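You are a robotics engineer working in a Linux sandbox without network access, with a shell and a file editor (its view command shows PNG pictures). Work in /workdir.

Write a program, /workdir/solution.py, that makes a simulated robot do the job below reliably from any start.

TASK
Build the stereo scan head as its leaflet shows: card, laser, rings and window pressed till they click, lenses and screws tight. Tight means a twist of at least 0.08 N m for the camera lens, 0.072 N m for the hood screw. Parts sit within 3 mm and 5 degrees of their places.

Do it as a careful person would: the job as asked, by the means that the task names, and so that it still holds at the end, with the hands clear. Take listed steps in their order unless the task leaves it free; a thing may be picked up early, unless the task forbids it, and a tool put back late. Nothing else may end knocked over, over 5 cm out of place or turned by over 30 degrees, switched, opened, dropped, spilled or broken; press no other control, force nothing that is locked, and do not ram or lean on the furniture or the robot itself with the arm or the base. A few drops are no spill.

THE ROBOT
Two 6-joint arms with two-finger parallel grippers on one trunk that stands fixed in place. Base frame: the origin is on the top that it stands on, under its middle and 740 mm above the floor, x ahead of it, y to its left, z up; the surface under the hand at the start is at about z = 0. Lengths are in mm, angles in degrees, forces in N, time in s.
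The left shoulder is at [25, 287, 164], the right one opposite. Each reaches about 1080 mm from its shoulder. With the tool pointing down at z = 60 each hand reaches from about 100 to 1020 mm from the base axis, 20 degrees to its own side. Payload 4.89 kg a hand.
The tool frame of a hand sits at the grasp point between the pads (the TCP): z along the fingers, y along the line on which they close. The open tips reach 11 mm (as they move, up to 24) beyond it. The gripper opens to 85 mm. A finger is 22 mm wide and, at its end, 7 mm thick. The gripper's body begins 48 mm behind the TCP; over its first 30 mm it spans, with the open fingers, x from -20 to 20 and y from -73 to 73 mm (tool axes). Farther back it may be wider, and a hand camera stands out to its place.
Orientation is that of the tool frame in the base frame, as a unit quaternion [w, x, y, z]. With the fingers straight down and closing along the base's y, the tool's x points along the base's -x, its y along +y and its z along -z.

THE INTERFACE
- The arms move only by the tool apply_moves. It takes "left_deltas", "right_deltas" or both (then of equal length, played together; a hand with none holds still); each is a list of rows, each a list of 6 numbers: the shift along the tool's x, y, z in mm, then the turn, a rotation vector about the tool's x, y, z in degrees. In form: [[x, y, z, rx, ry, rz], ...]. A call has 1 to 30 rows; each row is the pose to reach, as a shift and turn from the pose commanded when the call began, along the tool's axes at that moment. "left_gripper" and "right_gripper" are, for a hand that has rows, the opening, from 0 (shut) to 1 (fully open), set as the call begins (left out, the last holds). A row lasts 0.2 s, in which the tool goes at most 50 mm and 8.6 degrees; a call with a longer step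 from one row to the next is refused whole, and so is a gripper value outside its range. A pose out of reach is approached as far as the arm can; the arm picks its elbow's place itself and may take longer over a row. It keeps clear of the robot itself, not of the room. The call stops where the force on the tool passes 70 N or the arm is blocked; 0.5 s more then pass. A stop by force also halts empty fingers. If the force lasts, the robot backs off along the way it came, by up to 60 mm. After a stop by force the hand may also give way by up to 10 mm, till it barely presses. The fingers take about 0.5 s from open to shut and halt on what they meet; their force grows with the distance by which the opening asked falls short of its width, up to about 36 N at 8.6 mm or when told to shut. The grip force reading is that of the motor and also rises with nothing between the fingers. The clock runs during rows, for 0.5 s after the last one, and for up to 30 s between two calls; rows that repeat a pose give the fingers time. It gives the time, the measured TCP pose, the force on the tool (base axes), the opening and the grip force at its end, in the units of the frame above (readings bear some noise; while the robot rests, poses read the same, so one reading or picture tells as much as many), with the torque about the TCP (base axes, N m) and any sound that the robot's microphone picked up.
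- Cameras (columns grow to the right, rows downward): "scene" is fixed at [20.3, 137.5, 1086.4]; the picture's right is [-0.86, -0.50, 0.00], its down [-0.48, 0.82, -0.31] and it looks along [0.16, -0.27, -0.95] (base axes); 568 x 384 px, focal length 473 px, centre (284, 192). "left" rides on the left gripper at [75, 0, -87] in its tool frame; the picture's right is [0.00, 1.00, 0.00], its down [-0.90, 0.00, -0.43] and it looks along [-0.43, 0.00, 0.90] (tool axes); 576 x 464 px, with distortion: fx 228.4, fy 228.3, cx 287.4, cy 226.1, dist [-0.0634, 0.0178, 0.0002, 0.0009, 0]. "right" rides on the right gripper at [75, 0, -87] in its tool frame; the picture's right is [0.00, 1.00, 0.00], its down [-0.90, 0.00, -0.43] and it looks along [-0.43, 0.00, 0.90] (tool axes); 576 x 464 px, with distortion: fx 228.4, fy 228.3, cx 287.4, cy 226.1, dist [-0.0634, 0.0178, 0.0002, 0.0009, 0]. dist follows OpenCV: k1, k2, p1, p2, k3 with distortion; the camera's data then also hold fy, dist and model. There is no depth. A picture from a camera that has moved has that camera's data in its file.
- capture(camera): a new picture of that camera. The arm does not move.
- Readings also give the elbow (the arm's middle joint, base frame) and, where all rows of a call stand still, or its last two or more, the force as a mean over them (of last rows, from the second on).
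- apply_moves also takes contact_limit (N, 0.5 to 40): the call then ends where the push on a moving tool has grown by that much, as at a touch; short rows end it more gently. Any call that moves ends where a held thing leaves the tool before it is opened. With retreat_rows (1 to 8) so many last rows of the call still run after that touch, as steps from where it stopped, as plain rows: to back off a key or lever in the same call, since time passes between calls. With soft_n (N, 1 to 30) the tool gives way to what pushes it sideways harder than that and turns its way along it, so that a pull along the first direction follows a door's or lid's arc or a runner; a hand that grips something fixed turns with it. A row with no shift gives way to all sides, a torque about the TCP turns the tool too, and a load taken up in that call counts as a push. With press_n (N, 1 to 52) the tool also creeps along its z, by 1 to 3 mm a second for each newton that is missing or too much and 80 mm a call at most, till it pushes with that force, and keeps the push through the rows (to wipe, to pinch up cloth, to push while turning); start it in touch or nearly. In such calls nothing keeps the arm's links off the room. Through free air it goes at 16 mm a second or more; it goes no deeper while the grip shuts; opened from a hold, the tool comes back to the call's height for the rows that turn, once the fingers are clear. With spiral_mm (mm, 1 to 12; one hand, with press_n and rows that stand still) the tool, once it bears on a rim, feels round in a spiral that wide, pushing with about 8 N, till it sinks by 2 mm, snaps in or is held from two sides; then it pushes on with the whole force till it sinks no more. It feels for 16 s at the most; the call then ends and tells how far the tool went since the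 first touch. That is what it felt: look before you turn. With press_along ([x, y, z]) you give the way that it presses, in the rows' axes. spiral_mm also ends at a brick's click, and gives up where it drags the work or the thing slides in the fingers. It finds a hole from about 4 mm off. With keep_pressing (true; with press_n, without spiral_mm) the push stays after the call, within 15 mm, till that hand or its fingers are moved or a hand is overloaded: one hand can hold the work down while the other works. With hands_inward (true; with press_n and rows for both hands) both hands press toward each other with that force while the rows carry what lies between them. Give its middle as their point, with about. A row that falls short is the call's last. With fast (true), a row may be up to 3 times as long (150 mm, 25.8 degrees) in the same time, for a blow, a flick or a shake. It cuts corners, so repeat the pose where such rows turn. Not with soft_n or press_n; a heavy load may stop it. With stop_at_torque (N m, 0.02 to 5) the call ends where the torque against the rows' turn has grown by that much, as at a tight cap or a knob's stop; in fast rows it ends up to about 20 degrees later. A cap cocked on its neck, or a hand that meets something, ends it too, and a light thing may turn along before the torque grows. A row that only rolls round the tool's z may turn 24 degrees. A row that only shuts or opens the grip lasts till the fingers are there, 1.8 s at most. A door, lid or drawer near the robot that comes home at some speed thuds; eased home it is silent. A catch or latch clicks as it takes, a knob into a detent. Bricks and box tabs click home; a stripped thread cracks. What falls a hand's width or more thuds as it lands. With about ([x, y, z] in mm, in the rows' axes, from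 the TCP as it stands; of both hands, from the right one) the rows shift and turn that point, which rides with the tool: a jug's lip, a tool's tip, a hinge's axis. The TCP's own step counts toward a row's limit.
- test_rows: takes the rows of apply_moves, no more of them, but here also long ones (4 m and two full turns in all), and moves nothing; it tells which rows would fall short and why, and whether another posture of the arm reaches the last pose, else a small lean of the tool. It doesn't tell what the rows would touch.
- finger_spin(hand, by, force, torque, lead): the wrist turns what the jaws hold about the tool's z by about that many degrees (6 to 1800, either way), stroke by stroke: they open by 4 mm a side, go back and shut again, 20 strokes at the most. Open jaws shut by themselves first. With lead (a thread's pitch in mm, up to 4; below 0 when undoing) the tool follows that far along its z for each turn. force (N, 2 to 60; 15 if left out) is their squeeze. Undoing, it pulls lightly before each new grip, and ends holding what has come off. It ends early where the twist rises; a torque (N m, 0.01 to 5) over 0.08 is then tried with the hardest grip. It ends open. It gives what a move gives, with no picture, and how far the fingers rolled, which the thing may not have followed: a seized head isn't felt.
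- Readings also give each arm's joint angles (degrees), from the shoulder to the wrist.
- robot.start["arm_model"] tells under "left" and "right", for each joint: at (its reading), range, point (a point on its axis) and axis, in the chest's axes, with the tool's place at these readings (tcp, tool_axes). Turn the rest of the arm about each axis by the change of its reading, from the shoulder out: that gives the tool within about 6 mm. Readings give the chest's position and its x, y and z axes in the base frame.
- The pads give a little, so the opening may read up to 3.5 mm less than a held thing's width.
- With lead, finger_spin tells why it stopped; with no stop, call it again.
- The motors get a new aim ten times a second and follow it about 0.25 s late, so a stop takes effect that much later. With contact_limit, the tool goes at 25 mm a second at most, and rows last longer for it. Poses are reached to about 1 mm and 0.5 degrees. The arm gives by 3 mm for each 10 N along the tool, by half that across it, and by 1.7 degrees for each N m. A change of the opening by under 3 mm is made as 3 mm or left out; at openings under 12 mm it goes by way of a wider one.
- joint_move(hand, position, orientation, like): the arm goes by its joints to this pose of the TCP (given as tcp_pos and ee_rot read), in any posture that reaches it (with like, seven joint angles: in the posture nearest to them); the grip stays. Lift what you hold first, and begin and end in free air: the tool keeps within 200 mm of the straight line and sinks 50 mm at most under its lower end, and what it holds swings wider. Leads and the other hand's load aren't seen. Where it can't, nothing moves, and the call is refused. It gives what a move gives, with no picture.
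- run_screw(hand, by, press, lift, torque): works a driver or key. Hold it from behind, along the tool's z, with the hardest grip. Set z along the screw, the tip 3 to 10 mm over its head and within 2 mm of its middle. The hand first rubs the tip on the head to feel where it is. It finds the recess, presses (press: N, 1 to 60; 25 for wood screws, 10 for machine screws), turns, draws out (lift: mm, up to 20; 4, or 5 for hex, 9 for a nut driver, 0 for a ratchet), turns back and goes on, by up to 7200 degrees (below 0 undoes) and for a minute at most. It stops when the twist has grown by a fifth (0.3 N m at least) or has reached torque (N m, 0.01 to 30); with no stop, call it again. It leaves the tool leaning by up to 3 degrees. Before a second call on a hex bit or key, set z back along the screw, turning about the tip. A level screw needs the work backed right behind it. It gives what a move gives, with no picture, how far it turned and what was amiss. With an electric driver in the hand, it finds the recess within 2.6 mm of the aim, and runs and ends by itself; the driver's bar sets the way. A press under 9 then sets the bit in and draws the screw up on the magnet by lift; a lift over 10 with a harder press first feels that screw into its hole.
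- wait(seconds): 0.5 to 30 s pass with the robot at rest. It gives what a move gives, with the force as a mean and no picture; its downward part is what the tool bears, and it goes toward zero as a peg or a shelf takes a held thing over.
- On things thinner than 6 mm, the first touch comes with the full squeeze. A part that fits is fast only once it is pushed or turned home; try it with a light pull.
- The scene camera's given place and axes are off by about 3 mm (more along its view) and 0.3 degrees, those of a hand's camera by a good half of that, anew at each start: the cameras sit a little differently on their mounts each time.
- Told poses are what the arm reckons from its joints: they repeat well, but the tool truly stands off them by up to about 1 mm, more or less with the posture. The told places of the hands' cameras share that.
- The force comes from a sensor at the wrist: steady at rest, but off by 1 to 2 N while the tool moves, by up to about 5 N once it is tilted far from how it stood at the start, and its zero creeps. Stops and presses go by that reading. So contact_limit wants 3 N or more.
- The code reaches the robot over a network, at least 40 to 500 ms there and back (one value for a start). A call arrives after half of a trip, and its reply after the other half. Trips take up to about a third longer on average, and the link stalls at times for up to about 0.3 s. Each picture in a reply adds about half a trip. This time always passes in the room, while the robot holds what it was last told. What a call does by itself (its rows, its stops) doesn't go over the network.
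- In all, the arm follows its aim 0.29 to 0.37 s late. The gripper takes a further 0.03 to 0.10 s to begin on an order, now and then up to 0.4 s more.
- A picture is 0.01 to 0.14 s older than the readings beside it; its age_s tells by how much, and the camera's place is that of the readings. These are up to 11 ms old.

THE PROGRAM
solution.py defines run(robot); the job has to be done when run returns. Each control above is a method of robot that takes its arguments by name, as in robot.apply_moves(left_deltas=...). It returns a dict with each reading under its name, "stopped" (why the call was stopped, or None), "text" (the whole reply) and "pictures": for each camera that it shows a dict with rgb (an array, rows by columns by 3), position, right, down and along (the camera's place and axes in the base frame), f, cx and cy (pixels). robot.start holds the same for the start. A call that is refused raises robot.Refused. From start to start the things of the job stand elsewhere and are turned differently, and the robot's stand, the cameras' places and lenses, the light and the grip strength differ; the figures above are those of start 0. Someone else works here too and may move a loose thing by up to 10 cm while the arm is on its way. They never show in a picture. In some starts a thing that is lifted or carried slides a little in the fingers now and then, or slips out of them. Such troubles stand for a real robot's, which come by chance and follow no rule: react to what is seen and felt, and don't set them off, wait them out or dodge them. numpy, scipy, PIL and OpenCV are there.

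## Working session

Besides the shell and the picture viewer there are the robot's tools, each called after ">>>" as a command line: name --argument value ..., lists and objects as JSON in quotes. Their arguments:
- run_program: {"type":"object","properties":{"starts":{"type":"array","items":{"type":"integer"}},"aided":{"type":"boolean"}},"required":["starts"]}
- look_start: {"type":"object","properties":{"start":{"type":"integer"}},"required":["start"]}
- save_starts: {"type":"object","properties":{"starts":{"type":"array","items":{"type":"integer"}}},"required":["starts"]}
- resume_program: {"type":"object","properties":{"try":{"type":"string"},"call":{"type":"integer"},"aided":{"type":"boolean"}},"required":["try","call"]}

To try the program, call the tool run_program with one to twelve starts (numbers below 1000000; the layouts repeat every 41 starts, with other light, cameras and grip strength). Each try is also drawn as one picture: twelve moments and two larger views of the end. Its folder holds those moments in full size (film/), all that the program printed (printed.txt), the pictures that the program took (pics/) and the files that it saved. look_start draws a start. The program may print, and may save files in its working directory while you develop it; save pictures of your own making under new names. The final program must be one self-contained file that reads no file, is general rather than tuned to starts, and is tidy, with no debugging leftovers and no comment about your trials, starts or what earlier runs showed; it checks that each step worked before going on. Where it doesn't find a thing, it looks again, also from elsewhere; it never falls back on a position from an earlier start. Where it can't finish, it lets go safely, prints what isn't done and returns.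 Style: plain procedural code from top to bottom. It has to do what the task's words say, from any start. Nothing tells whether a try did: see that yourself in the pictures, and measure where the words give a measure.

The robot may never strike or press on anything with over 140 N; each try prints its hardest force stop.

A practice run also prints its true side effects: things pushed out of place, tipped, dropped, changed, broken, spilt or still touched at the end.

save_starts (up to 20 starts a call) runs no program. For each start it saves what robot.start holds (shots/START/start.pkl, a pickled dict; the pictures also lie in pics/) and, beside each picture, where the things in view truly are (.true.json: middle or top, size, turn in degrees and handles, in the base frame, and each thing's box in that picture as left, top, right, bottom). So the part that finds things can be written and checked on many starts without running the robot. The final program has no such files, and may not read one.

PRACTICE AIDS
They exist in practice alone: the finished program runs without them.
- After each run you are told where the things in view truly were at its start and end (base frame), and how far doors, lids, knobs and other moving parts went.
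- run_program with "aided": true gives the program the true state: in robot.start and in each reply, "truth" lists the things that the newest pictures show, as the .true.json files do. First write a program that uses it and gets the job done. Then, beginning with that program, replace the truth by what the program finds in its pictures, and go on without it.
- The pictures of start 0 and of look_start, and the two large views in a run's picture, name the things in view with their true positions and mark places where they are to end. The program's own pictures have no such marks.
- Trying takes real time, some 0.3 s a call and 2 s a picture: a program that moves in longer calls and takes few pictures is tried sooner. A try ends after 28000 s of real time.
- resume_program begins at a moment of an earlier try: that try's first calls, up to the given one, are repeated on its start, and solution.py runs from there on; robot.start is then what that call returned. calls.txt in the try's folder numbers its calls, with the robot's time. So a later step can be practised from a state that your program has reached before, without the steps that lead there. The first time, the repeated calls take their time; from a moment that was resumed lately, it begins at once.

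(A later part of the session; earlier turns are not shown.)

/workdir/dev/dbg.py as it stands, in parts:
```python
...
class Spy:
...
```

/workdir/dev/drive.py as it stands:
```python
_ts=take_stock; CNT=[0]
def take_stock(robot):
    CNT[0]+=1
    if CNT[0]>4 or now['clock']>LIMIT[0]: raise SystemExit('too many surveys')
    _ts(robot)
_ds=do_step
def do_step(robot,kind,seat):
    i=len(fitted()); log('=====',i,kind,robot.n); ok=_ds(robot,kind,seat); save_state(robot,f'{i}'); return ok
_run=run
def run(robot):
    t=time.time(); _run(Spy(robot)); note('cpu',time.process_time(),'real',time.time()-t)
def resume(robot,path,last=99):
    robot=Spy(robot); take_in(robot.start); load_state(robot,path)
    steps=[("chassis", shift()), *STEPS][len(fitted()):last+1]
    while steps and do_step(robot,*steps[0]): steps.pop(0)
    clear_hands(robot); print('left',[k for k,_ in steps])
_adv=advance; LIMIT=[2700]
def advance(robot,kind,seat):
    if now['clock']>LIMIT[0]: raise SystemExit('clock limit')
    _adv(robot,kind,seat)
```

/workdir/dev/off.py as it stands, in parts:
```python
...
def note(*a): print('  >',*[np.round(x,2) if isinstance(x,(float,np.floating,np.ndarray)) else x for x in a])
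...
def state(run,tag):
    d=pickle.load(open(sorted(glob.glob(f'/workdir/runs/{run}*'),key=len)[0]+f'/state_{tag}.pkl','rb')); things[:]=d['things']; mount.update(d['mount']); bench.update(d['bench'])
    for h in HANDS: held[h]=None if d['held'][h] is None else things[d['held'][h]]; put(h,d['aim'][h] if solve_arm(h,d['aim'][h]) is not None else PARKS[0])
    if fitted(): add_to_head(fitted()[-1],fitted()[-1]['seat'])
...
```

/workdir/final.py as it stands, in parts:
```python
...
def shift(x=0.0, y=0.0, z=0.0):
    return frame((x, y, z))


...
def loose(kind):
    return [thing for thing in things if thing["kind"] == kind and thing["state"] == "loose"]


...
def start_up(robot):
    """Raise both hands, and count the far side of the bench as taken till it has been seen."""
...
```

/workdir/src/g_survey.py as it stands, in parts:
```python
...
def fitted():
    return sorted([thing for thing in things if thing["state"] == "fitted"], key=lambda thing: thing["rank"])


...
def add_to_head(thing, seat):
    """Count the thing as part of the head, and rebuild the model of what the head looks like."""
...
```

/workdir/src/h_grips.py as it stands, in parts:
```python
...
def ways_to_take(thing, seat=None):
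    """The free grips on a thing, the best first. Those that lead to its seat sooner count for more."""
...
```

```bash
cd /workdir; cat > dev/x3.py <<'E'
exec(open('/workdir/dev/dbg.py').read())
exec(open('/workdir/dev/drive.py').read())
LIMIT[0]=850
_bg=bench_grips; MODE=['direct']
def bench_grips(thing):
    g=_bg(thing)
    return [x for x in g if x[1]!=9] if MODE[0]=='over' and thing['kind']=='screw' and abs(thing['pose'][2,2])<0.9 else g
_tg=tighten; N=[0]
def tighten(robot,thing,seat):
    N[0]+=1
    if len(fitted())==3: return _tg(robot,thing,seat)
    add_to_head(thing,seat)
def run(robot):
    robot=Spy(robot); start_up(robot); seed=int(os.getcwd().split('start')[-1])
    do_step(robot,'chassis',shift()); do_step(robot,*STEPS[5])
    for i in (0,1):
        MODE[0]=['direct','over'][i]; note('MODE',MODE[0]); do_step(robot,*STEPS[6+(i+seed)%2])
E
cp dev/x3.py solution.py; cat > /tmp/a.py <<'E'
exec(open('/workdir/dev/off.py').read())
for r in (2,3,5,6,7,9,11,14):
    state(f'031_start{r}','6'); out=[]
    for t in loose('screw'):
        W=ways_to_take(t,STEPS[6][1]); out.append([(w['hand'][0],round(w['merit']),w['width'],w['direct']) for w in W[:2]])
    print(r,out)
E
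python3 /tmp/a.py
```

```text
2 [[('r', 29, 4, False), ('r', 28, 4, False)], [('l', 54, 9, True), ('r', 52, 9, True)]]
3 [[('r', 29, 4, False), ('r', 28, 4, False)], [('r', 54, 9, True), ('l', 7, 4, False)]]Traceback (most recent call last):
  File "/tmp/a.py", line 5, in <module>
    W=ways_to_take(t,STEPS[6][1]); out.append([(w['hand'][0],round(w['merit']),w['width'],w['direct']) for w in W[:2]])
  File "/workdir/src/h_grips.py", line 140, in ways_to_take
    fits[key] = fitting_poses(hand, kind, seat, grasp)
                ~~~~~~~~~~~~~^^^^^^^^^^^^^^^^^^^^^^^^^
  File "/workdir/src/h_grips.py", line 80, in fitting_poses
    options.append((min(free, 8) + 3 * comfort(hand, pose), pose))
                                       ~~~~~~~^^^^^^^^^^^^
  File "/workdir/src/h_grips.py", line 67, in comfort
    return ramp(np.minimum(posture - JOINT_LOW, JOINT_HIGH - posture).min(), 0, 20)
                           ~~~~~~~~^~~~~~~~~~~
TypeError: unsupported operand type(s) for -: 'NoneType' and 'int'
```

```bash
cd /workdir; sed -i 's/options.append((min(free, 8) + 3 \* comfort(hand, pose), pose))/options.append((min(free, 8) + 3 * comfort(hand, shift(z=lowest) @ pose), pose))/' src/h_grips.py; cat >> /tmp/a.py <<'E'
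    for t in loose('screw'):
        if not ways_to_take(t,STEPS[6][1])[0]['direct']:
            for pose,w,a in bench_grips(t)[:2]: print('     ',pose[:3,3],[str(why(h,pose,17,[t])[-1][:1]).replace('np.float64','') for h in HANDS])
E
sed -i 's/for w in W\[:2\]\])/for w in W[:1]])/; s/if not ways_to_take(t,STEPS\[6\]\[1\])\[0\]/if not (ways_to_take(t,STEPS[6][1])+[{"direct":0}])[0]/' /tmp/a.py; python3 /tmp/a.py
```

```text
2 [[('r', 29, 4, False)], [('l', 54, 9, True)]]
      [  91.52 -122.28   25.09] ["[('total', (-22.6))]", 'k']
      [  91.52 -122.28   25.09] ["[('total', (-22.6))]", 'k']
3 [[('r', 29, 4, False)], [('r', 54, 9, True)]]
      [  60.86 -181.2    25.09] ["[('total', (-46.3))]", 'k']
      [  60.86 -181.2    25.09] ['k', 'k']
5 [[('r', 52, 9, True)], [('r', 32, 4, False)]]
      [347.2   36.24  25.09] ["[('clutter@[246. 337. 129.]', (0.5))]", "[('hood', (1.3))]"]
      [347.2   36.24  25.09] ["[('clutter@[246. 337. 129.]', (0.5))]", "[('hood', (1.3))]"]
6 [[('l', 30, 4, False)], [('l', 0, 4, False)]]
      [ 159.91 -238.32   25.09] ["[('total', (-51.3))]", "[('total', (17.0))]"]
      [ 159.91 -238.32   25.09] ["[('total', (-51.3))]", "[('total', (13.5))]"]
      [ 180.81 -124.88   25.09] ["[('total', (-25.9))]", "[('total', (-25.6))]"]
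      [ 180.81 -124.88   25.09] ["[('total', (-25.9))]", "[('total', (-25.6))]"]
7 [[('l', 55, 9, True)], [('r', 29, 4, False)]]
      [  73.61 -127.51   25.09] ["[('hood', (-20.5))]", "[('hood', (-20.5))]"]
      [  73.61 -127.51   25.09] ["[('hood', (-19.6))]", "[('hood', (-19.6))]"]
9 [[('l', 54, 9, True)], [('r', 53, 9, True)]]
11 [[('l', 32, 4, False)], []]
      [ 362.74 -250.62   25.09] ["[('total', (-10.5))]", 'k']
      [ 362.74 -250.62   25.09] ["[('hood', (-18.0))]", 'k']
      [ 167.28 -332.27   25.09] ["[('total', (-12.2))]", 'k']
      [ 167.28 -332.27   25.09] ["[('total', (-12.2))]", 'k']
14 [[('l', 33, 4, False)], [('l', 33, 4, False)]]
      [ 506.41 -301.17   25.09] ['k', "[('total', (-33.4))]"]
      [ 506.41 -301.17   25.09] ['k', "[('total', (-33.4))]"]
      [252.61 -79.12  25.09] ["[('window', (7.5))]", 'k']
      [252.61 -79.12  25.09] ["[('window', (7.5))]", 'k']
```

>>> run_program --starts '[1,2,3,5,6,7,9,11,14,15]' --aided true

```text
start 1: the program ran to its end; ended at 576 s after 295 calls; force stops 0; side effects: none; picture: runs/034_start1/film.png
truly, at the start (base frame, mm): scan head chassis middle [188.0, -75.0, 23.0], turned 174.0 degrees; copper heat sink middle [241.0, 10.0, 17.0], turned -95.0 degrees; camera module middle [105.0, 110.0, 18.0], turned 29.0 degrees; camera module middle [87.0, 192.0, 18.0], turned 111.0 degrees; scan head hood middle [360.0, -63.0, 25.0], turned -92.0 degrees; circuit card middle [362.0, -271.0, 22.0], turned -59.0 degrees; laser module middle [509.0, -312.0, 10.0], turned 177.0 degrees; camera lens middle [237.0, 102.0, 13.0], turned 133.0 degrees; camera lens middle [149.0, 38.0, 13.0], turned 108.0 degrees; hood screw middle [425.0, -171.0, 3.0], turned -144.0 degrees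; lamp ring middle [417.0, 130.0, 6.0], turned 180.0 degrees; lamp ring middle [339.0, 198.0, 6.0], turned 19.0 degrees; laser window middle [188.0, -210.0, 8.0], turned -94.0 degrees; scan head leaflet middle [592.0, -56.0, 133.0], turned -91.0 degrees; cross screwdriver middle [448.0, -26.0, 15.0], turned -86.0 degrees; target tower middle [335.0, 272.0, 52.0], turned -90.0 degrees
truly, at the end (base frame, mm): scan head chassis middle [180.0, -83.0, 23.0], turned -157.0 degrees; copper heat sink middle [241.0, 10.0, 17.0], turned -95.0 degrees; camera module middle [105.0, 110.0, 18.0], turned 29.0 degrees; camera module middle [87.0, 192.0, 18.0], turned 111.0 degrees; scan head hood middle [180.0, -83.0, 31.0], turned -157.0 degrees; circuit card middle [362.0, -271.0, 22.0], turned -59.0 degrees; laser module middle [509.0, -312.0, 10.0], turned 177.0 degrees; camera lens middle [237.0, 102.0, 13.0], turned 133.0 degrees; camera lens middle [149.0, 38.0, 13.0], turned 108.0 degrees; hood screw middle [84.0, -124.0, 40.0], turned 19.0 degrees; lamp ring middle [417.0, 130.0, 6.0], turned 180.0 degrees; lamp ring middle [339.0, 198.0, 6.0], turned 19.0 degrees; laser window middle [188.0, -210.0, 8.0], turned -94.0 degrees; cross screwdriver middle [448.0, -26.0, 15.0], turned -86.0 degrees; target tower middle [335.0, 272.0, 52.0], turned -90.0 degrees; scan head leaflet middle [592.0, -56.0, 133.0], turned -91.0 degrees
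the screw slipped out of the right hand; trying again

start 2: the program ran to its end; ended at 585 s after 279 calls; force stops 0; side effects: none; picture: runs/034_start2/film.png
truly, at the start (base frame, mm): scan head chassis middle [274.0, -80.0, 23.0], turned -86.0 degrees; copper heat sink middle [189.0, -51.0, 17.0], turned 49.0 degrees; camera module middle [259.0, 144.0, 18.0], turned -13.0 degrees; camera module middle [204.0, 95.0, 18.0], turned -24.0 degrees; scan head hood middle [354.0, -79.0, 25.0], turned -90.0 degrees; circuit card middle [370.0, -302.0, 22.0], turned -61.0 degrees; laser module middle [222.0, -471.0, 10.0], turned -45.0 degrees; camera lens middle [459.0, 220.0, 13.0], turned 56.0 degrees; camera lens middle [166.0, -136.0, 13.0], turned -151.0 degrees; lamp ring middle [102.0, 196.0, 6.0], turned 74.0 degrees; lamp ring middle [355.0, 100.0, 6.0], turned -58.0 degrees; laser window middle [221.0, -252.0, 8.0], turned -77.0 degrees; scan head leaflet middle [596.0, -133.0, 133.0], turned -89.0 degrees; cross screwdriver middle [454.0, -78.0, 15.0], turned -88.0 degrees; turntable leaflet middle [517.0, -815.0, 133.0], turned -90.0 degrees; target tower middle [335.0, 222.0, 52.0], turned -90.0 degrees
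truly, at the end (base frame, mm): scan head chassis middle [273.0, -81.0, 23.0], turned -87.0 degrees; copper heat sink middle [189.0, -51.0, 17.0], turned 49.0 degrees; camera module middle [259.0, 144.0, 18.0], turned -13.0 degrees; camera module middle [204.0, 95.0, 18.0], turned -24.0 degrees; scan head hood middle [273.0, -81.0, 31.0], turned -87.0 degrees; circuit card middle [370.0, -302.0, 22.0], turned -61.0 degrees; laser module middle [222.0, -471.0, 10.0], turned -45.0 degrees; camera lens middle [459.0, 220.0, 13.0], turned 56.0 degrees; camera lens middle [166.0, -136.0, 13.0], turned -151.0 degrees; hood screw middle [267.0, 23.0, 40.0], turned -144.0 degrees; lamp ring middle [102.0, 196.0, 6.0], turned 74.0 degrees; hood screw middle [279.0, -185.0, 45.0], turned 168.0 degrees; lamp ring middle [355.0, 100.0, 6.0], turned -58.0 degrees; laser window middle [221.0, -252.0, 8.0], turned -77.0 degrees; green heel post middle [211.0, 222.0, 37.0], turned -90.0 degrees; cross screwdriver middle [454.0, -78.0, 15.0], turned -88.0 degrees
the screw slipped out of the right hand; trying again

start 3: the program crashed; ended at 876 s after 434 calls; force stops 0; side effects: sh screw1 is still touched; picture: runs/034_start3/film.png
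truly, at the start (base frame, mm): scan head chassis middle [271.0, 11.0, 23.0], turned 90.0 degrees; copper heat sink middle [331.0, -368.0, 17.0], turned -27.0 degrees; camera module middle [127.0, 142.0, 18.0], turned 43.0 degrees; camera module middle [118.0, -113.0, 18.0], turned 3.0 degrees; scan head hood middle [361.0, -25.0, 25.0], turned -88.0 degrees; circuit card middle [380.0, -259.0, 22.0], turned -69.0 degrees; laser module middle [117.0, -273.0, 10.0], turned 40.0 degrees; camera lens middle [219.0, 189.0, 13.0], turned -17.0 degrees; camera lens middle [154.0, 222.0, 13.0], turned 80.0 degrees; lamp ring middle [407.0, 267.0, 6.0], turned 101.0 degrees; lamp ring middle [354.0, 137.0, 6.0], turned -89.0 degrees; laser window middle [161.0, 21.0, 8.0], turned -22.0 degrees; scan head leaflet middle [587.0, -52.0, 133.0], turned -90.0 degrees; cross screwdriver middle [437.0, -58.0, 15.0], turned -93.0 degrees; target tower middle [335.0, 272.0, 52.0], turned -90.0 degrees; roller middle [333.0, -565.0, 27.0], turned 0.0 degrees
truly, at the end (base frame, mm): scan head chassis middle [271.0, 12.0, 23.0], turned 90.0 degrees; copper heat sink middle [331.0, -368.0, 17.0], turned -27.0 degrees; camera module middle [127.0, 142.0, 18.0], turned 43.0 degrees; camera module middle [118.0, -113.0, 18.0], turned 3.0 degrees; scan head hood middle [270.0, 12.0, 31.0], turned 90.0 degrees; circuit card middle [380.0, -259.0, 22.0], turned -69.0 degrees; laser module middle [117.0, -273.0, 10.0], turned 40.0 degrees; hood screw middle [29.0, -254.0, 3.0], turned -175.0 degrees; hood screw middle [281.0, -86.0, 98.0], turned -119.0 degrees; laser window middle [161.0, 21.0, 8.0], turned -22.0 degrees; card and screw holder middle [359.0, -267.0, 8.0], turned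 -69.0 degrees; scan head leaflet middle [587.0, -52.0, 133.0], turned -90.0 degrees
the screw slipped out of the right hand; trying again
the right hand finds no free way; trying again
the right hand finds no free way; trying again
the right hand finds no free way; trying again
the right hand finds no free way; trying again
the left hand finds no free way; trying again
the right hand finds no free way; trying again
the right hand finds no free way; trying again
the left hand finds no free way; trying again
the right hand finds no free way; trying again
the left hand finds no free way; trying again
the left hand finds no free way; trying again
the left hand finds no free way; trying again
the left hand finds no free way; trying again
the left hand finds no free way; trying again
the left hand finds no free way; trying again
the left hand finds no free way; trying again
clock limit

start 5: the program ran to its end; ended at 775 s after 320 calls; force stops 0; side effects: none; picture: runs/034_start5/film.png
truly, at the start (base frame, mm): scan head chassis middle [258.0, -50.0, 23.0], turned -90.0 degrees; camera module middle [183.0, -63.0, 18.0], turned -57.0 degrees; camera module middle [407.0, 70.0, 18.0], turned -104.0 degrees; circuit card middle [385.0, -276.0, 22.0], turned -94.0 degrees; laser module middle [216.0, -296.0, 10.0], turned 163.0 degrees; camera lens middle [222.0, 204.0, 13.0], turned 155.0 degrees; hood screw middle [452.0, -195.0, 3.0], turned 145.0 degrees; lamp ring middle [316.0, 138.0, 6.0], turned -110.0 degrees; hood screw middle [361.0, 20.0, 3.0], turned 12.0 degrees; lamp ring middle [341.0, -78.0, 6.0], turned 87.0 degrees; laser window middle [313.0, -403.0, 8.0], turned -64.0 degrees; scan head leaflet middle [580.0,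 43.0, 133.0], turned -89.0 degrees; cross screwdriver middle [423.0, -68.0, 15.0], turned -91.0 degrees; card and screw holder middle [362.0, -274.0, 8.0], turned -94.0 degrees; target tower middle [335.0, 272.0, 52.0], turned -90.0 degrees; roller middle [333.0, -565.0, 27.0], turned 0.0 degrees
truly, at the end (base frame, mm): scan head chassis middle [257.0, -49.0, 23.0], turned -91.0 degrees; copper heat sink middle [125.0, -83.0, 17.0], turned -64.0 degrees; camera module middle [183.0, -63.0, 18.0], turned -57.0 degrees; camera module middle [407.0, 70.0, 18.0], turned -104.0 degrees; scan head hood middle [258.0, -49.0, 31.0], turned -91.0 degrees; circuit card middle [385.0, -276.0, 22.0], turned -94.0 degrees; laser module middle [216.0, -296.0, 10.0], turned 163.0 degrees; camera lens middle [222.0, 204.0, 13.0], turned 155.0 degrees; hood screw middle [260.0, 55.0, 45.0], turned -66.0 degrees; lamp ring middle [316.0, 138.0, 6.0], turned -110.0 degrees; hood screw middle [255.0, -153.0, 40.0], turned 107.0 degrees; lamp ring middle [341.0, -78.0, 6.0], turned 87.0 degrees; laser window middle [313.0, -403.0, 8.0], turned -64.0 degrees; card and screw holder middle [362.0, -274.0, 8.0], turned -94.0 degrees; cross screwdriver middle [423.0, -68.0, 15.0], turned -91.0 degrees; scan head leaflet middle [580.0, 43.0, 133.0], turned -89.0 degrees
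the screw slipped out of the right hand; trying again

start 6: the program ran to its end; ended at 595 s after 293 calls; force stops 0; side effects: none; picture: runs/034_start6/film.png
truly, at the start (base frame, mm): scan head chassis middle [267.0, -60.0, 23.0], turned -95.0 degrees; camera module middle [141.0, -73.0, 18.0], turned -102.0 degrees; camera module middle [342.0, 186.0, 18.0], turned -68.0 degrees; scan head hood middle [364.0, -32.0, 25.0], turned -90.0 degrees; circuit card middle [398.0, -302.0, 22.0], turned -105.0 degrees; laser module middle [214.0, -307.0, 10.0], turned -175.0 degrees; camera lens middle [516.0, 207.0, 13.0], turned 32.0 degrees; camera lens middle [281.0, 175.0, 13.0], turned -71.0 degrees; lamp ring middle [120.0, 92.0, 6.0], turned 75.0 degrees; lamp ring middle [427.0, 128.0, 6.0], turned 85.0 degrees; laser window middle [128.0, -167.0, 8.0], turned 42.0 degrees; scan head leaflet middle [581.0, -93.0, 133.0], turned -94.0 degrees; cross screwdriver middle [431.0, -39.0, 15.0], turned -91.0 degrees; target tower middle [335.0, 272.0, 52.0], turned -90.0 degrees; card and screw holder middle [377.0, -296.0, 8.0], turned -105.0 degrees; turntable leaflet middle [517.0, -765.0, 133.0], turned -90.0 degrees
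truly, at the end (base frame, mm): scan head chassis middle [264.0, -57.0, 23.0], turned -97.0 degrees; copper heat sink middle [135.0, -297.0, 17.0], turned -4.0 degrees; camera module middle [141.0, -73.0, 18.0], turned -102.0 degrees; camera module middle [342.0, 186.0, 18.0], turned -68.0 degrees; scan head hood middle [264.0, -57.0, 31.0], turned -97.0 degrees; laser module middle [214.0, -307.0, 10.0], turned -175.0 degrees; camera lens middle [516.0, 207.0, 13.0], turned 32.0 degrees; camera lens middle [281.0, 175.0, 13.0], turned -71.0 degrees; hood screw middle [251.0, -160.0, 45.0], turned 63.0 degrees; lamp ring middle [120.0, 92.0, 6.0], turned 75.0 degrees; hood screw middle [277.0, 47.0, 40.0], turned -124.0 degrees; lamp ring middle [427.0, 128.0, 6.0], turned 85.0 degrees; laser window middle [128.0, -167.0, 8.0], turned 42.0 degrees; cross screwdriver middle [431.0, -39.0, 15.0], turned -91.0 degrees; thumb screw middle [273.0, 272.0, 39.0], turned -90.0 degrees; target tower middle [335.0, 272.0, 52.0], turned -90.0 degrees

start 7: the program ran to its end; ended at 586 s after 272 calls; force stops 0; side effects: none; picture: runs/034_start7/film.png
truly, at the start (base frame, mm): scan head chassis middle [176.0, -68.0, 23.0], turned 1.0 degrees; copper heat sink middle [127.0, -211.0, 17.0], turned -84.0 degrees; camera module middle [109.0, 127.0, 18.0], turned -126.0 degrees; camera module middle [269.0, 187.0, 18.0], turned 11.0 degrees; scan head hood middle [344.0, -51.0, 25.0], turned -87.0 degrees; circuit card middle [367.0, -314.0, 22.0], turned -77.0 degrees; laser module middle [172.0, 11.0, 10.0], turned 104.0 degrees; camera lens middle [247.0, 61.0, 13.0], turned -19.0 degrees; camera lens middle [174.0, 110.0, 13.0], turned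 -43.0 degrees; hood screw middle [450.0, -316.0, 3.0], turned 23.0 degrees; lamp ring middle [430.0, 69.0, 6.0], turned 1.0 degrees; lamp ring middle [440.0, 262.0, 6.0], turned 128.0 degrees; laser window middle [242.0, -219.0, 8.0], turned 174.0 degrees; scan head leaflet middle [596.0, -77.0, 133.0], turned -89.0 degrees; target tower middle [335.0, 272.0, 52.0], turned -90.0 degrees; target tower middle [335.0, 328.0, 52.0], turned -90.0 degrees
truly, at the end (base frame, mm): scan head chassis middle [197.0, -82.0, 23.0], turned 61.0 degrees; copper heat sink middle [127.0, -211.0, 17.0], turned -84.0 degrees; camera module middle [109.0, 127.0, 18.0], turned -126.0 degrees; camera module middle [269.0, 187.0, 18.0], turned 11.0 degrees; scan head hood middle [197.0, -83.0, 31.0], turned 61.0 degrees; circuit card middle [367.0, -314.0, 22.0], turned -77.0 degrees; laser module middle [172.0, 11.0, 10.0], turned 104.0 degrees; camera lens middle [247.0, 61.0, 13.0], turned -19.0 degrees; camera lens middle [174.0, 110.0, 13.0], turned -43.0 degrees; hood screw middle [146.0, -173.0, 45.0], turned -119.0 degrees; lamp ring middle [430.0, 69.0, 6.0], turned 1.0 degrees; hood screw middle [248.0, 8.0, 40.0], turned -120.0 degrees; lamp ring middle [440.0, 262.0, 6.0], turned 128.0 degrees; laser window middle [242.0, -219.0, 8.0], turned 174.0 degrees; cross screwdriver middle [426.0, -133.0, 15.0], turned -84.0 degrees; thumb screw middle [273.0, 272.0, 39.0], turned -90.0 degrees

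start 9: the program ran to its end; ended at 1015 s after 392 calls; force stops 0; side effects: none; picture: runs/034_start9/film.png
truly, at the start (base frame, mm): scan head chassis middle [252.0, -26.0, 23.0], turned -92.0 degrees; copper heat sink middle [405.0, -156.0, 17.0], turned -132.0 degrees; camera module middle [105.0, 132.0, 18.0], turned 15.0 degrees; camera module middle [485.0, 276.0, 18.0], turned 65.0 degrees; scan head hood middle [127.0, -50.0, 25.0], turned -80.0 degrees; circuit card middle [361.0, -308.0, 22.0], turned -96.0 degrees; laser module middle [203.0, -207.0, 10.0], turned -88.0 degrees; camera lens middle [344.0, 24.0, 13.0], turned -143.0 degrees; camera lens middle [237.0, 163.0, 13.0], turned -170.0 degrees; lamp ring middle [132.0, 272.0, 6.0], turned 10.0 degrees; lamp ring middle [396.0, 149.0, 6.0], turned 150.0 degrees; scan head leaflet middle [591.0, -33.0, 133.0], turned -89.0 degrees; card and screw holder middle [338.0, -306.0, 8.0], turned -96.0 degrees; target tower middle [335.0, 272.0, 52.0], turned -90.0 degrees; cross screwdriver middle [419.0, -12.0, 15.0], turned -84.0 degrees; target tower middle [335.0, 328.0, 52.0], turned -90.0 degrees
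truly, at the end (base frame, mm): scan head chassis middle [254.0, -27.0, 23.0], turned -93.0 degrees; copper heat sink middle [405.0, -156.0, 17.0], turned -132.0 degrees; camera module middle [105.0, 132.0, 18.0], turned 15.0 degrees; scan head hood middle [254.0, -27.0, 31.0], turned -93.0 degrees; circuit card middle [361.0, -308.0, 22.0], turned -96.0 degrees; laser module middle [203.0, -207.0, 10.0], turned -88.0 degrees; camera lens middle [344.0, 24.0, 13.0], turned -143.0 degrees; camera lens middle [237.0, 163.0, 13.0], turned -170.0 degrees; hood screw middle [249.0, -131.0, 40.0], turned -81.0 degrees; lamp ring middle [132.0, 272.0, 6.0], turned 10.0 degrees; lamp ring middle [396.0, 149.0, 6.0], turned 150.0 degrees; card and screw holder middle [338.0, -306.0, 8.0], turned -96.0 degrees; cross screwdriver middle [419.0, -12.0, 15.0], turned -84.0 degrees; scan head leaflet middle [591.0, -33.0, 133.0], turned -89.0 degrees; thumb screw middle [273.0, 272.0, 39.0], turned -90.0 degrees; green heel post middle [211.0, 272.0, 37.0], turned -90.0 degrees
the left hand missed the screw; trying again
the right hand finds no free way; trying again
the right hand finds no free way; trying again
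the right hand finds no free way; trying again
the right hand finds no free way; trying again
the right hand finds no free way; trying again
the right hand finds no free way; trying again
the right hand finds no free way; trying again
the right hand finds no free way; trying again
the right hand finds no free way; trying again
the screw slipped out of the left hand; trying again

start 11: the program crashed; ended at 652 s after 345 calls; force stops 0; side effects: none; picture: runs/034_start11/film.png
truly, at the start (base frame, mm): scan head chassis middle [178.0, -189.0, 23.0], turned 123.0 degrees; copper heat sink middle [286.0, -421.0, 17.0], turned 16.0 degrees; camera module middle [89.0, 100.0, 18.0], turned -1.0 degrees; camera module middle [341.0, -17.0, 18.0], turned 162.0 degrees; scan head hood middle [408.0, -81.0, 25.0], turned -91.0 degrees; circuit card middle [415.0, -374.0, 22.0], turned -101.0 degrees; laser module middle [240.0, -349.0, 10.0], turned 163.0 degrees; camera lens middle [496.0, 60.0, 13.0], turned 97.0 degrees; camera lens middle [317.0, -164.0, 13.0], turned 1.0 degrees; hood screw middle [383.0, -255.0, 3.0], turned 55.0 degrees; lamp ring middle [401.0, 129.0, 6.0], turned -53.0 degrees; lamp ring middle [542.0, 175.0, 6.0], turned 29.0 degrees; laser window middle [490.0, -365.0, 8.0], turned 63.0 degrees; scan head leaflet middle [647.0, -112.0, 133.0], turned -89.0 degrees; roller middle [383.0, -615.0, 27.0], turned 0.0 degrees; card and screw holder middle [393.0, -370.0, 8.0], turned -101.0 degrees
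truly, at the end (base frame, mm): scan head chassis middle [181.0, -235.0, 23.0], turned 116.0 degrees; copper heat sink middle [286.0, -421.0, 17.0], turned 16.0 degrees; camera module middle [89.0, 100.0, 18.0], turned -1.0 degrees; camera module middle [341.0, -17.0, 18.0], turned 162.0 degrees; scan head hood middle [181.0, -235.0, 31.0], turned 116.0 degrees; circuit card middle [415.0, -374.0, 22.0], turned -101.0 degrees; laser module middle [235.0, -382.0, 10.0], turned -102.0 degrees; camera lens middle [496.0, 60.0, 13.0], turned 97.0 degrees; camera lens middle [317.0, -164.0, 13.0], turned 1.0 degrees; hood screw middle [227.0, -328.0, 45.0], turned -133.0 degrees; lamp ring middle [401.0, 129.0, 6.0], turned -53.0 degrees; hood screw middle [178.0, -350.0, 3.0], turned 10.0 degrees; lamp ring middle [542.0, 175.0, 6.0], turned 29.0 degrees; laser window middle [490.0, -365.0, 8.0], turned 63.0 degrees; set-up leaflet middle [642.0, 470.0, 133.0], turned -90.0 degrees; target tower middle [385.0, 278.0, 52.0], turned -90.0 degrees
the left hand missed the screw; trying again
there is no room to take the screw; trying again
there is no room to take the screw; trying again
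there is no room to take the screw; trying again
there is no room to take the screw; trying again
there is no room to take the screw; trying again
there is no room to take the screw; trying again
there is no room to take the screw; trying again
there is no room to take the screw; trying again
too many surveys

start 14: the program crashed; ended at 940 s after 481 calls; force stops 0; side effects: none; picture: runs/034_start14/film.png
truly, at the start (base frame, mm): scan head chassis middle [423.0, -443.0, 23.0], turned -2.0 degrees; copper heat sink middle [177.0, -175.0, 17.0], turned -166.0 degrees; camera module middle [274.0, 101.0, 18.0], turned -103.0 degrees; camera module middle [295.0, -85.0, 18.0], turned -153.0 degrees; scan head hood middle [383.0, -94.0, 25.0], turned 86.0 degrees; circuit card middle [386.0, -321.0, 22.0], turned -95.0 degrees; laser module middle [314.0, 28.0, 10.0], turned 78.0 degrees; camera lens middle [89.0, 93.0, 13.0], turned -31.0 degrees; camera lens middle [83.0, -44.0, 13.0], turned -18.0 degrees; hood screw middle [489.0, -291.0, 3.0], turned -143.0 degrees; lamp ring middle [160.0, -40.0, 6.0], turned -146.0 degrees; lamp ring middle [475.0, 194.0, 6.0], turned -37.0 degrees; laser window middle [225.0, -116.0, 8.0], turned -179.0 degrees; cross screwdriver middle [468.0, -46.0, 15.0], turned -81.0 degrees; scan head leaflet middle [635.0, -133.0, 133.0], turned -88.0 degrees; roller middle [383.0, -615.0, 27.0], turned 0.0 degrees
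truly, at the end (base frame, mm): scan head chassis middle [427.0, -446.0, 23.0], turned -1.0 degrees; copper heat sink middle [177.0, -175.0, 17.0], turned -166.0 degrees; camera module middle [274.0, 101.0, 18.0], turned -103.0 degrees; camera module middle [295.0, -85.0, 18.0], turned -153.0 degrees; scan head hood middle [428.0, -446.0, 31.0], turned -1.0 degrees; circuit card middle [386.0, -321.0, 22.0], turned -95.0 degrees; laser module middle [314.0, 28.0, 10.0], turned 78.0 degrees; camera lens middle [89.0, 93.0, 13.0], turned -31.0 degrees; camera lens middle [83.0, -44.0, 13.0], turned -18.0 degrees; lamp ring middle [160.0, -40.0, 6.0], turned -146.0 degrees; hood screw middle [343.0, -436.0, 52.0], turned 155.0 degrees; lamp ring middle [475.0, 194.0, 6.0], turned -37.0 degrees; laser window middle [225.0, -116.0, 8.0], turned -179.0 degrees; set-up leaflet middle [642.0, 470.0, 133.0], turned -90.0 degrees
the screw does not go in; trying again
the screw is not tight; trying again
there is no room to take the screw; trying again
there is no room to take the screw; trying again
there is no room to take the screw; trying again
there is no room to take the screw; trying again
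there is no room to take the screw; trying again
there is no room to take the screw; trying again
there is no room to take the screw; trying again
clock limit

start 15: the program ran to its end; ended at 610 s after 290 calls; force stops 0; side effects: none; picture: runs/034_start15/film.png
truly, at the start (base frame, mm): scan head chassis middle [263.0, -43.0, 23.0], turned -89.0 degrees; copper heat sink middle [193.0, -151.0, 17.0], turned -46.0 degrees; camera module middle [188.0, -86.0, 18.0], turned -29.0 degrees; camera module middle [143.0, 199.0, 18.0], turned -140.0 degrees; scan head hood middle [358.0, 5.0, 25.0], turned 94.0 degrees; circuit card middle [387.0, -250.0, 22.0], turned -99.0 degrees; laser module middle [125.0, -290.0, 10.0], turned 29.0 degrees; camera lens middle [145.0, 85.0, 13.0], turned 80.0 degrees; camera lens middle [112.0, -38.0, 13.0], turned -20.0 degrees; lamp ring middle [464.0, 241.0, 6.0], turned 39.0 degrees; hood screw middle [273.0, -235.0, 3.0], turned -94.0 degrees; lamp ring middle [328.0, 203.0, 6.0], turned -159.0 degrees; laser window middle [500.0, -320.0, 8.0], turned 153.0 degrees; scan head leaflet middle [591.0, -42.0, 133.0], turned -89.0 degrees; card and screw holder middle [365.0, -246.0, 8.0], turned -99.0 degrees; cross screwdriver middle [443.0, -57.0, 15.0], turned -85.0 degrees
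truly, at the end (base frame, mm): scan head chassis middle [266.0, -40.0, 23.0], turned -90.0 degrees; copper heat sink middle [193.0, -151.0, 17.0], turned -46.0 degrees; camera module middle [188.0, -86.0, 18.0], turned -29.0 degrees; camera module middle [143.0, 199.0, 18.0], turned -140.0 degrees; scan head hood middle [266.0, -41.0, 31.0], turned -90.0 degrees; circuit card middle [387.0, -250.0, 22.0], turned -99.0 degrees; laser module middle [125.0, -290.0, 10.0], turned 29.0 degrees; camera lens middle [145.0, 85.0, 13.0], turned 80.0 degrees; camera lens middle [112.0, -38.0, 13.0], turned -20.0 degrees; hood screw middle [266.0, -144.0, 40.0], turned 5.0 degrees; lamp ring middle [464.0, 241.0, 6.0], turned 39.0 degrees; lamp ring middle [328.0, 203.0, 6.0], turned -159.0 degrees; laser window middle [500.0, -320.0, 8.0], turned 153.0 degrees; card and screw holder middle [365.0, -246.0, 8.0], turned -99.0 degrees; cross screwdriver middle [443.0, -57.0, 15.0], turned -85.0 degrees; scan head leaflet middle [591.0, -42.0, 133.0], turned -89.0 degrees
the screw does not keep still; trying again
```

```bash
cd /workdir && ls && wc -l src/* && ls runs | tail -15 && dev/rep 034 2>&1 | head -80
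```

```text
dev
final.py
pics
runs
shots
solution.py
src
start0
v
     1 src/a0_note.py
   164 src/a_geometry.py
   137 src/b_parts.py
   177 src/c_vision.py
   340 src/d_motion.py
   206 src/e_finding.py
    58 src/f_clutter.py
   226 src/g_survey.py
   208 src/h_grips.py
   187 src/i_handling.py
   218 src/j_fitting.py
   121 src/k_job.py
  2043 total
032_start9
033_start0
033_start1
033_start2
033_start3
034_start1
034_start11
034_start14
034_start15
034_start2
034_start3
034_start5
034_start6
034_start7
034_start9
start1 cha167 hoo41 scr43 scr323!l3
start2 cha142 hoo40 scr46 scr354p3!l3
start3 cha144 hoo49 scr680!17l3R164
start5 cha162 hoo71 scr229l9! scr309
start6 cha127 hoo44 scr104 scr318p11
start7 cha191 hoo46 scr40 scr307p4
start9 cha144 hoo40 scr99p15 scr728p3!11
start11 cha155 hoo54 scr60 scr380!9l9
start14 cha134 hoo70l3 scr76p5 scr658p25!9l3
start15 cha142 hoo47 scr87! scr332p4
```

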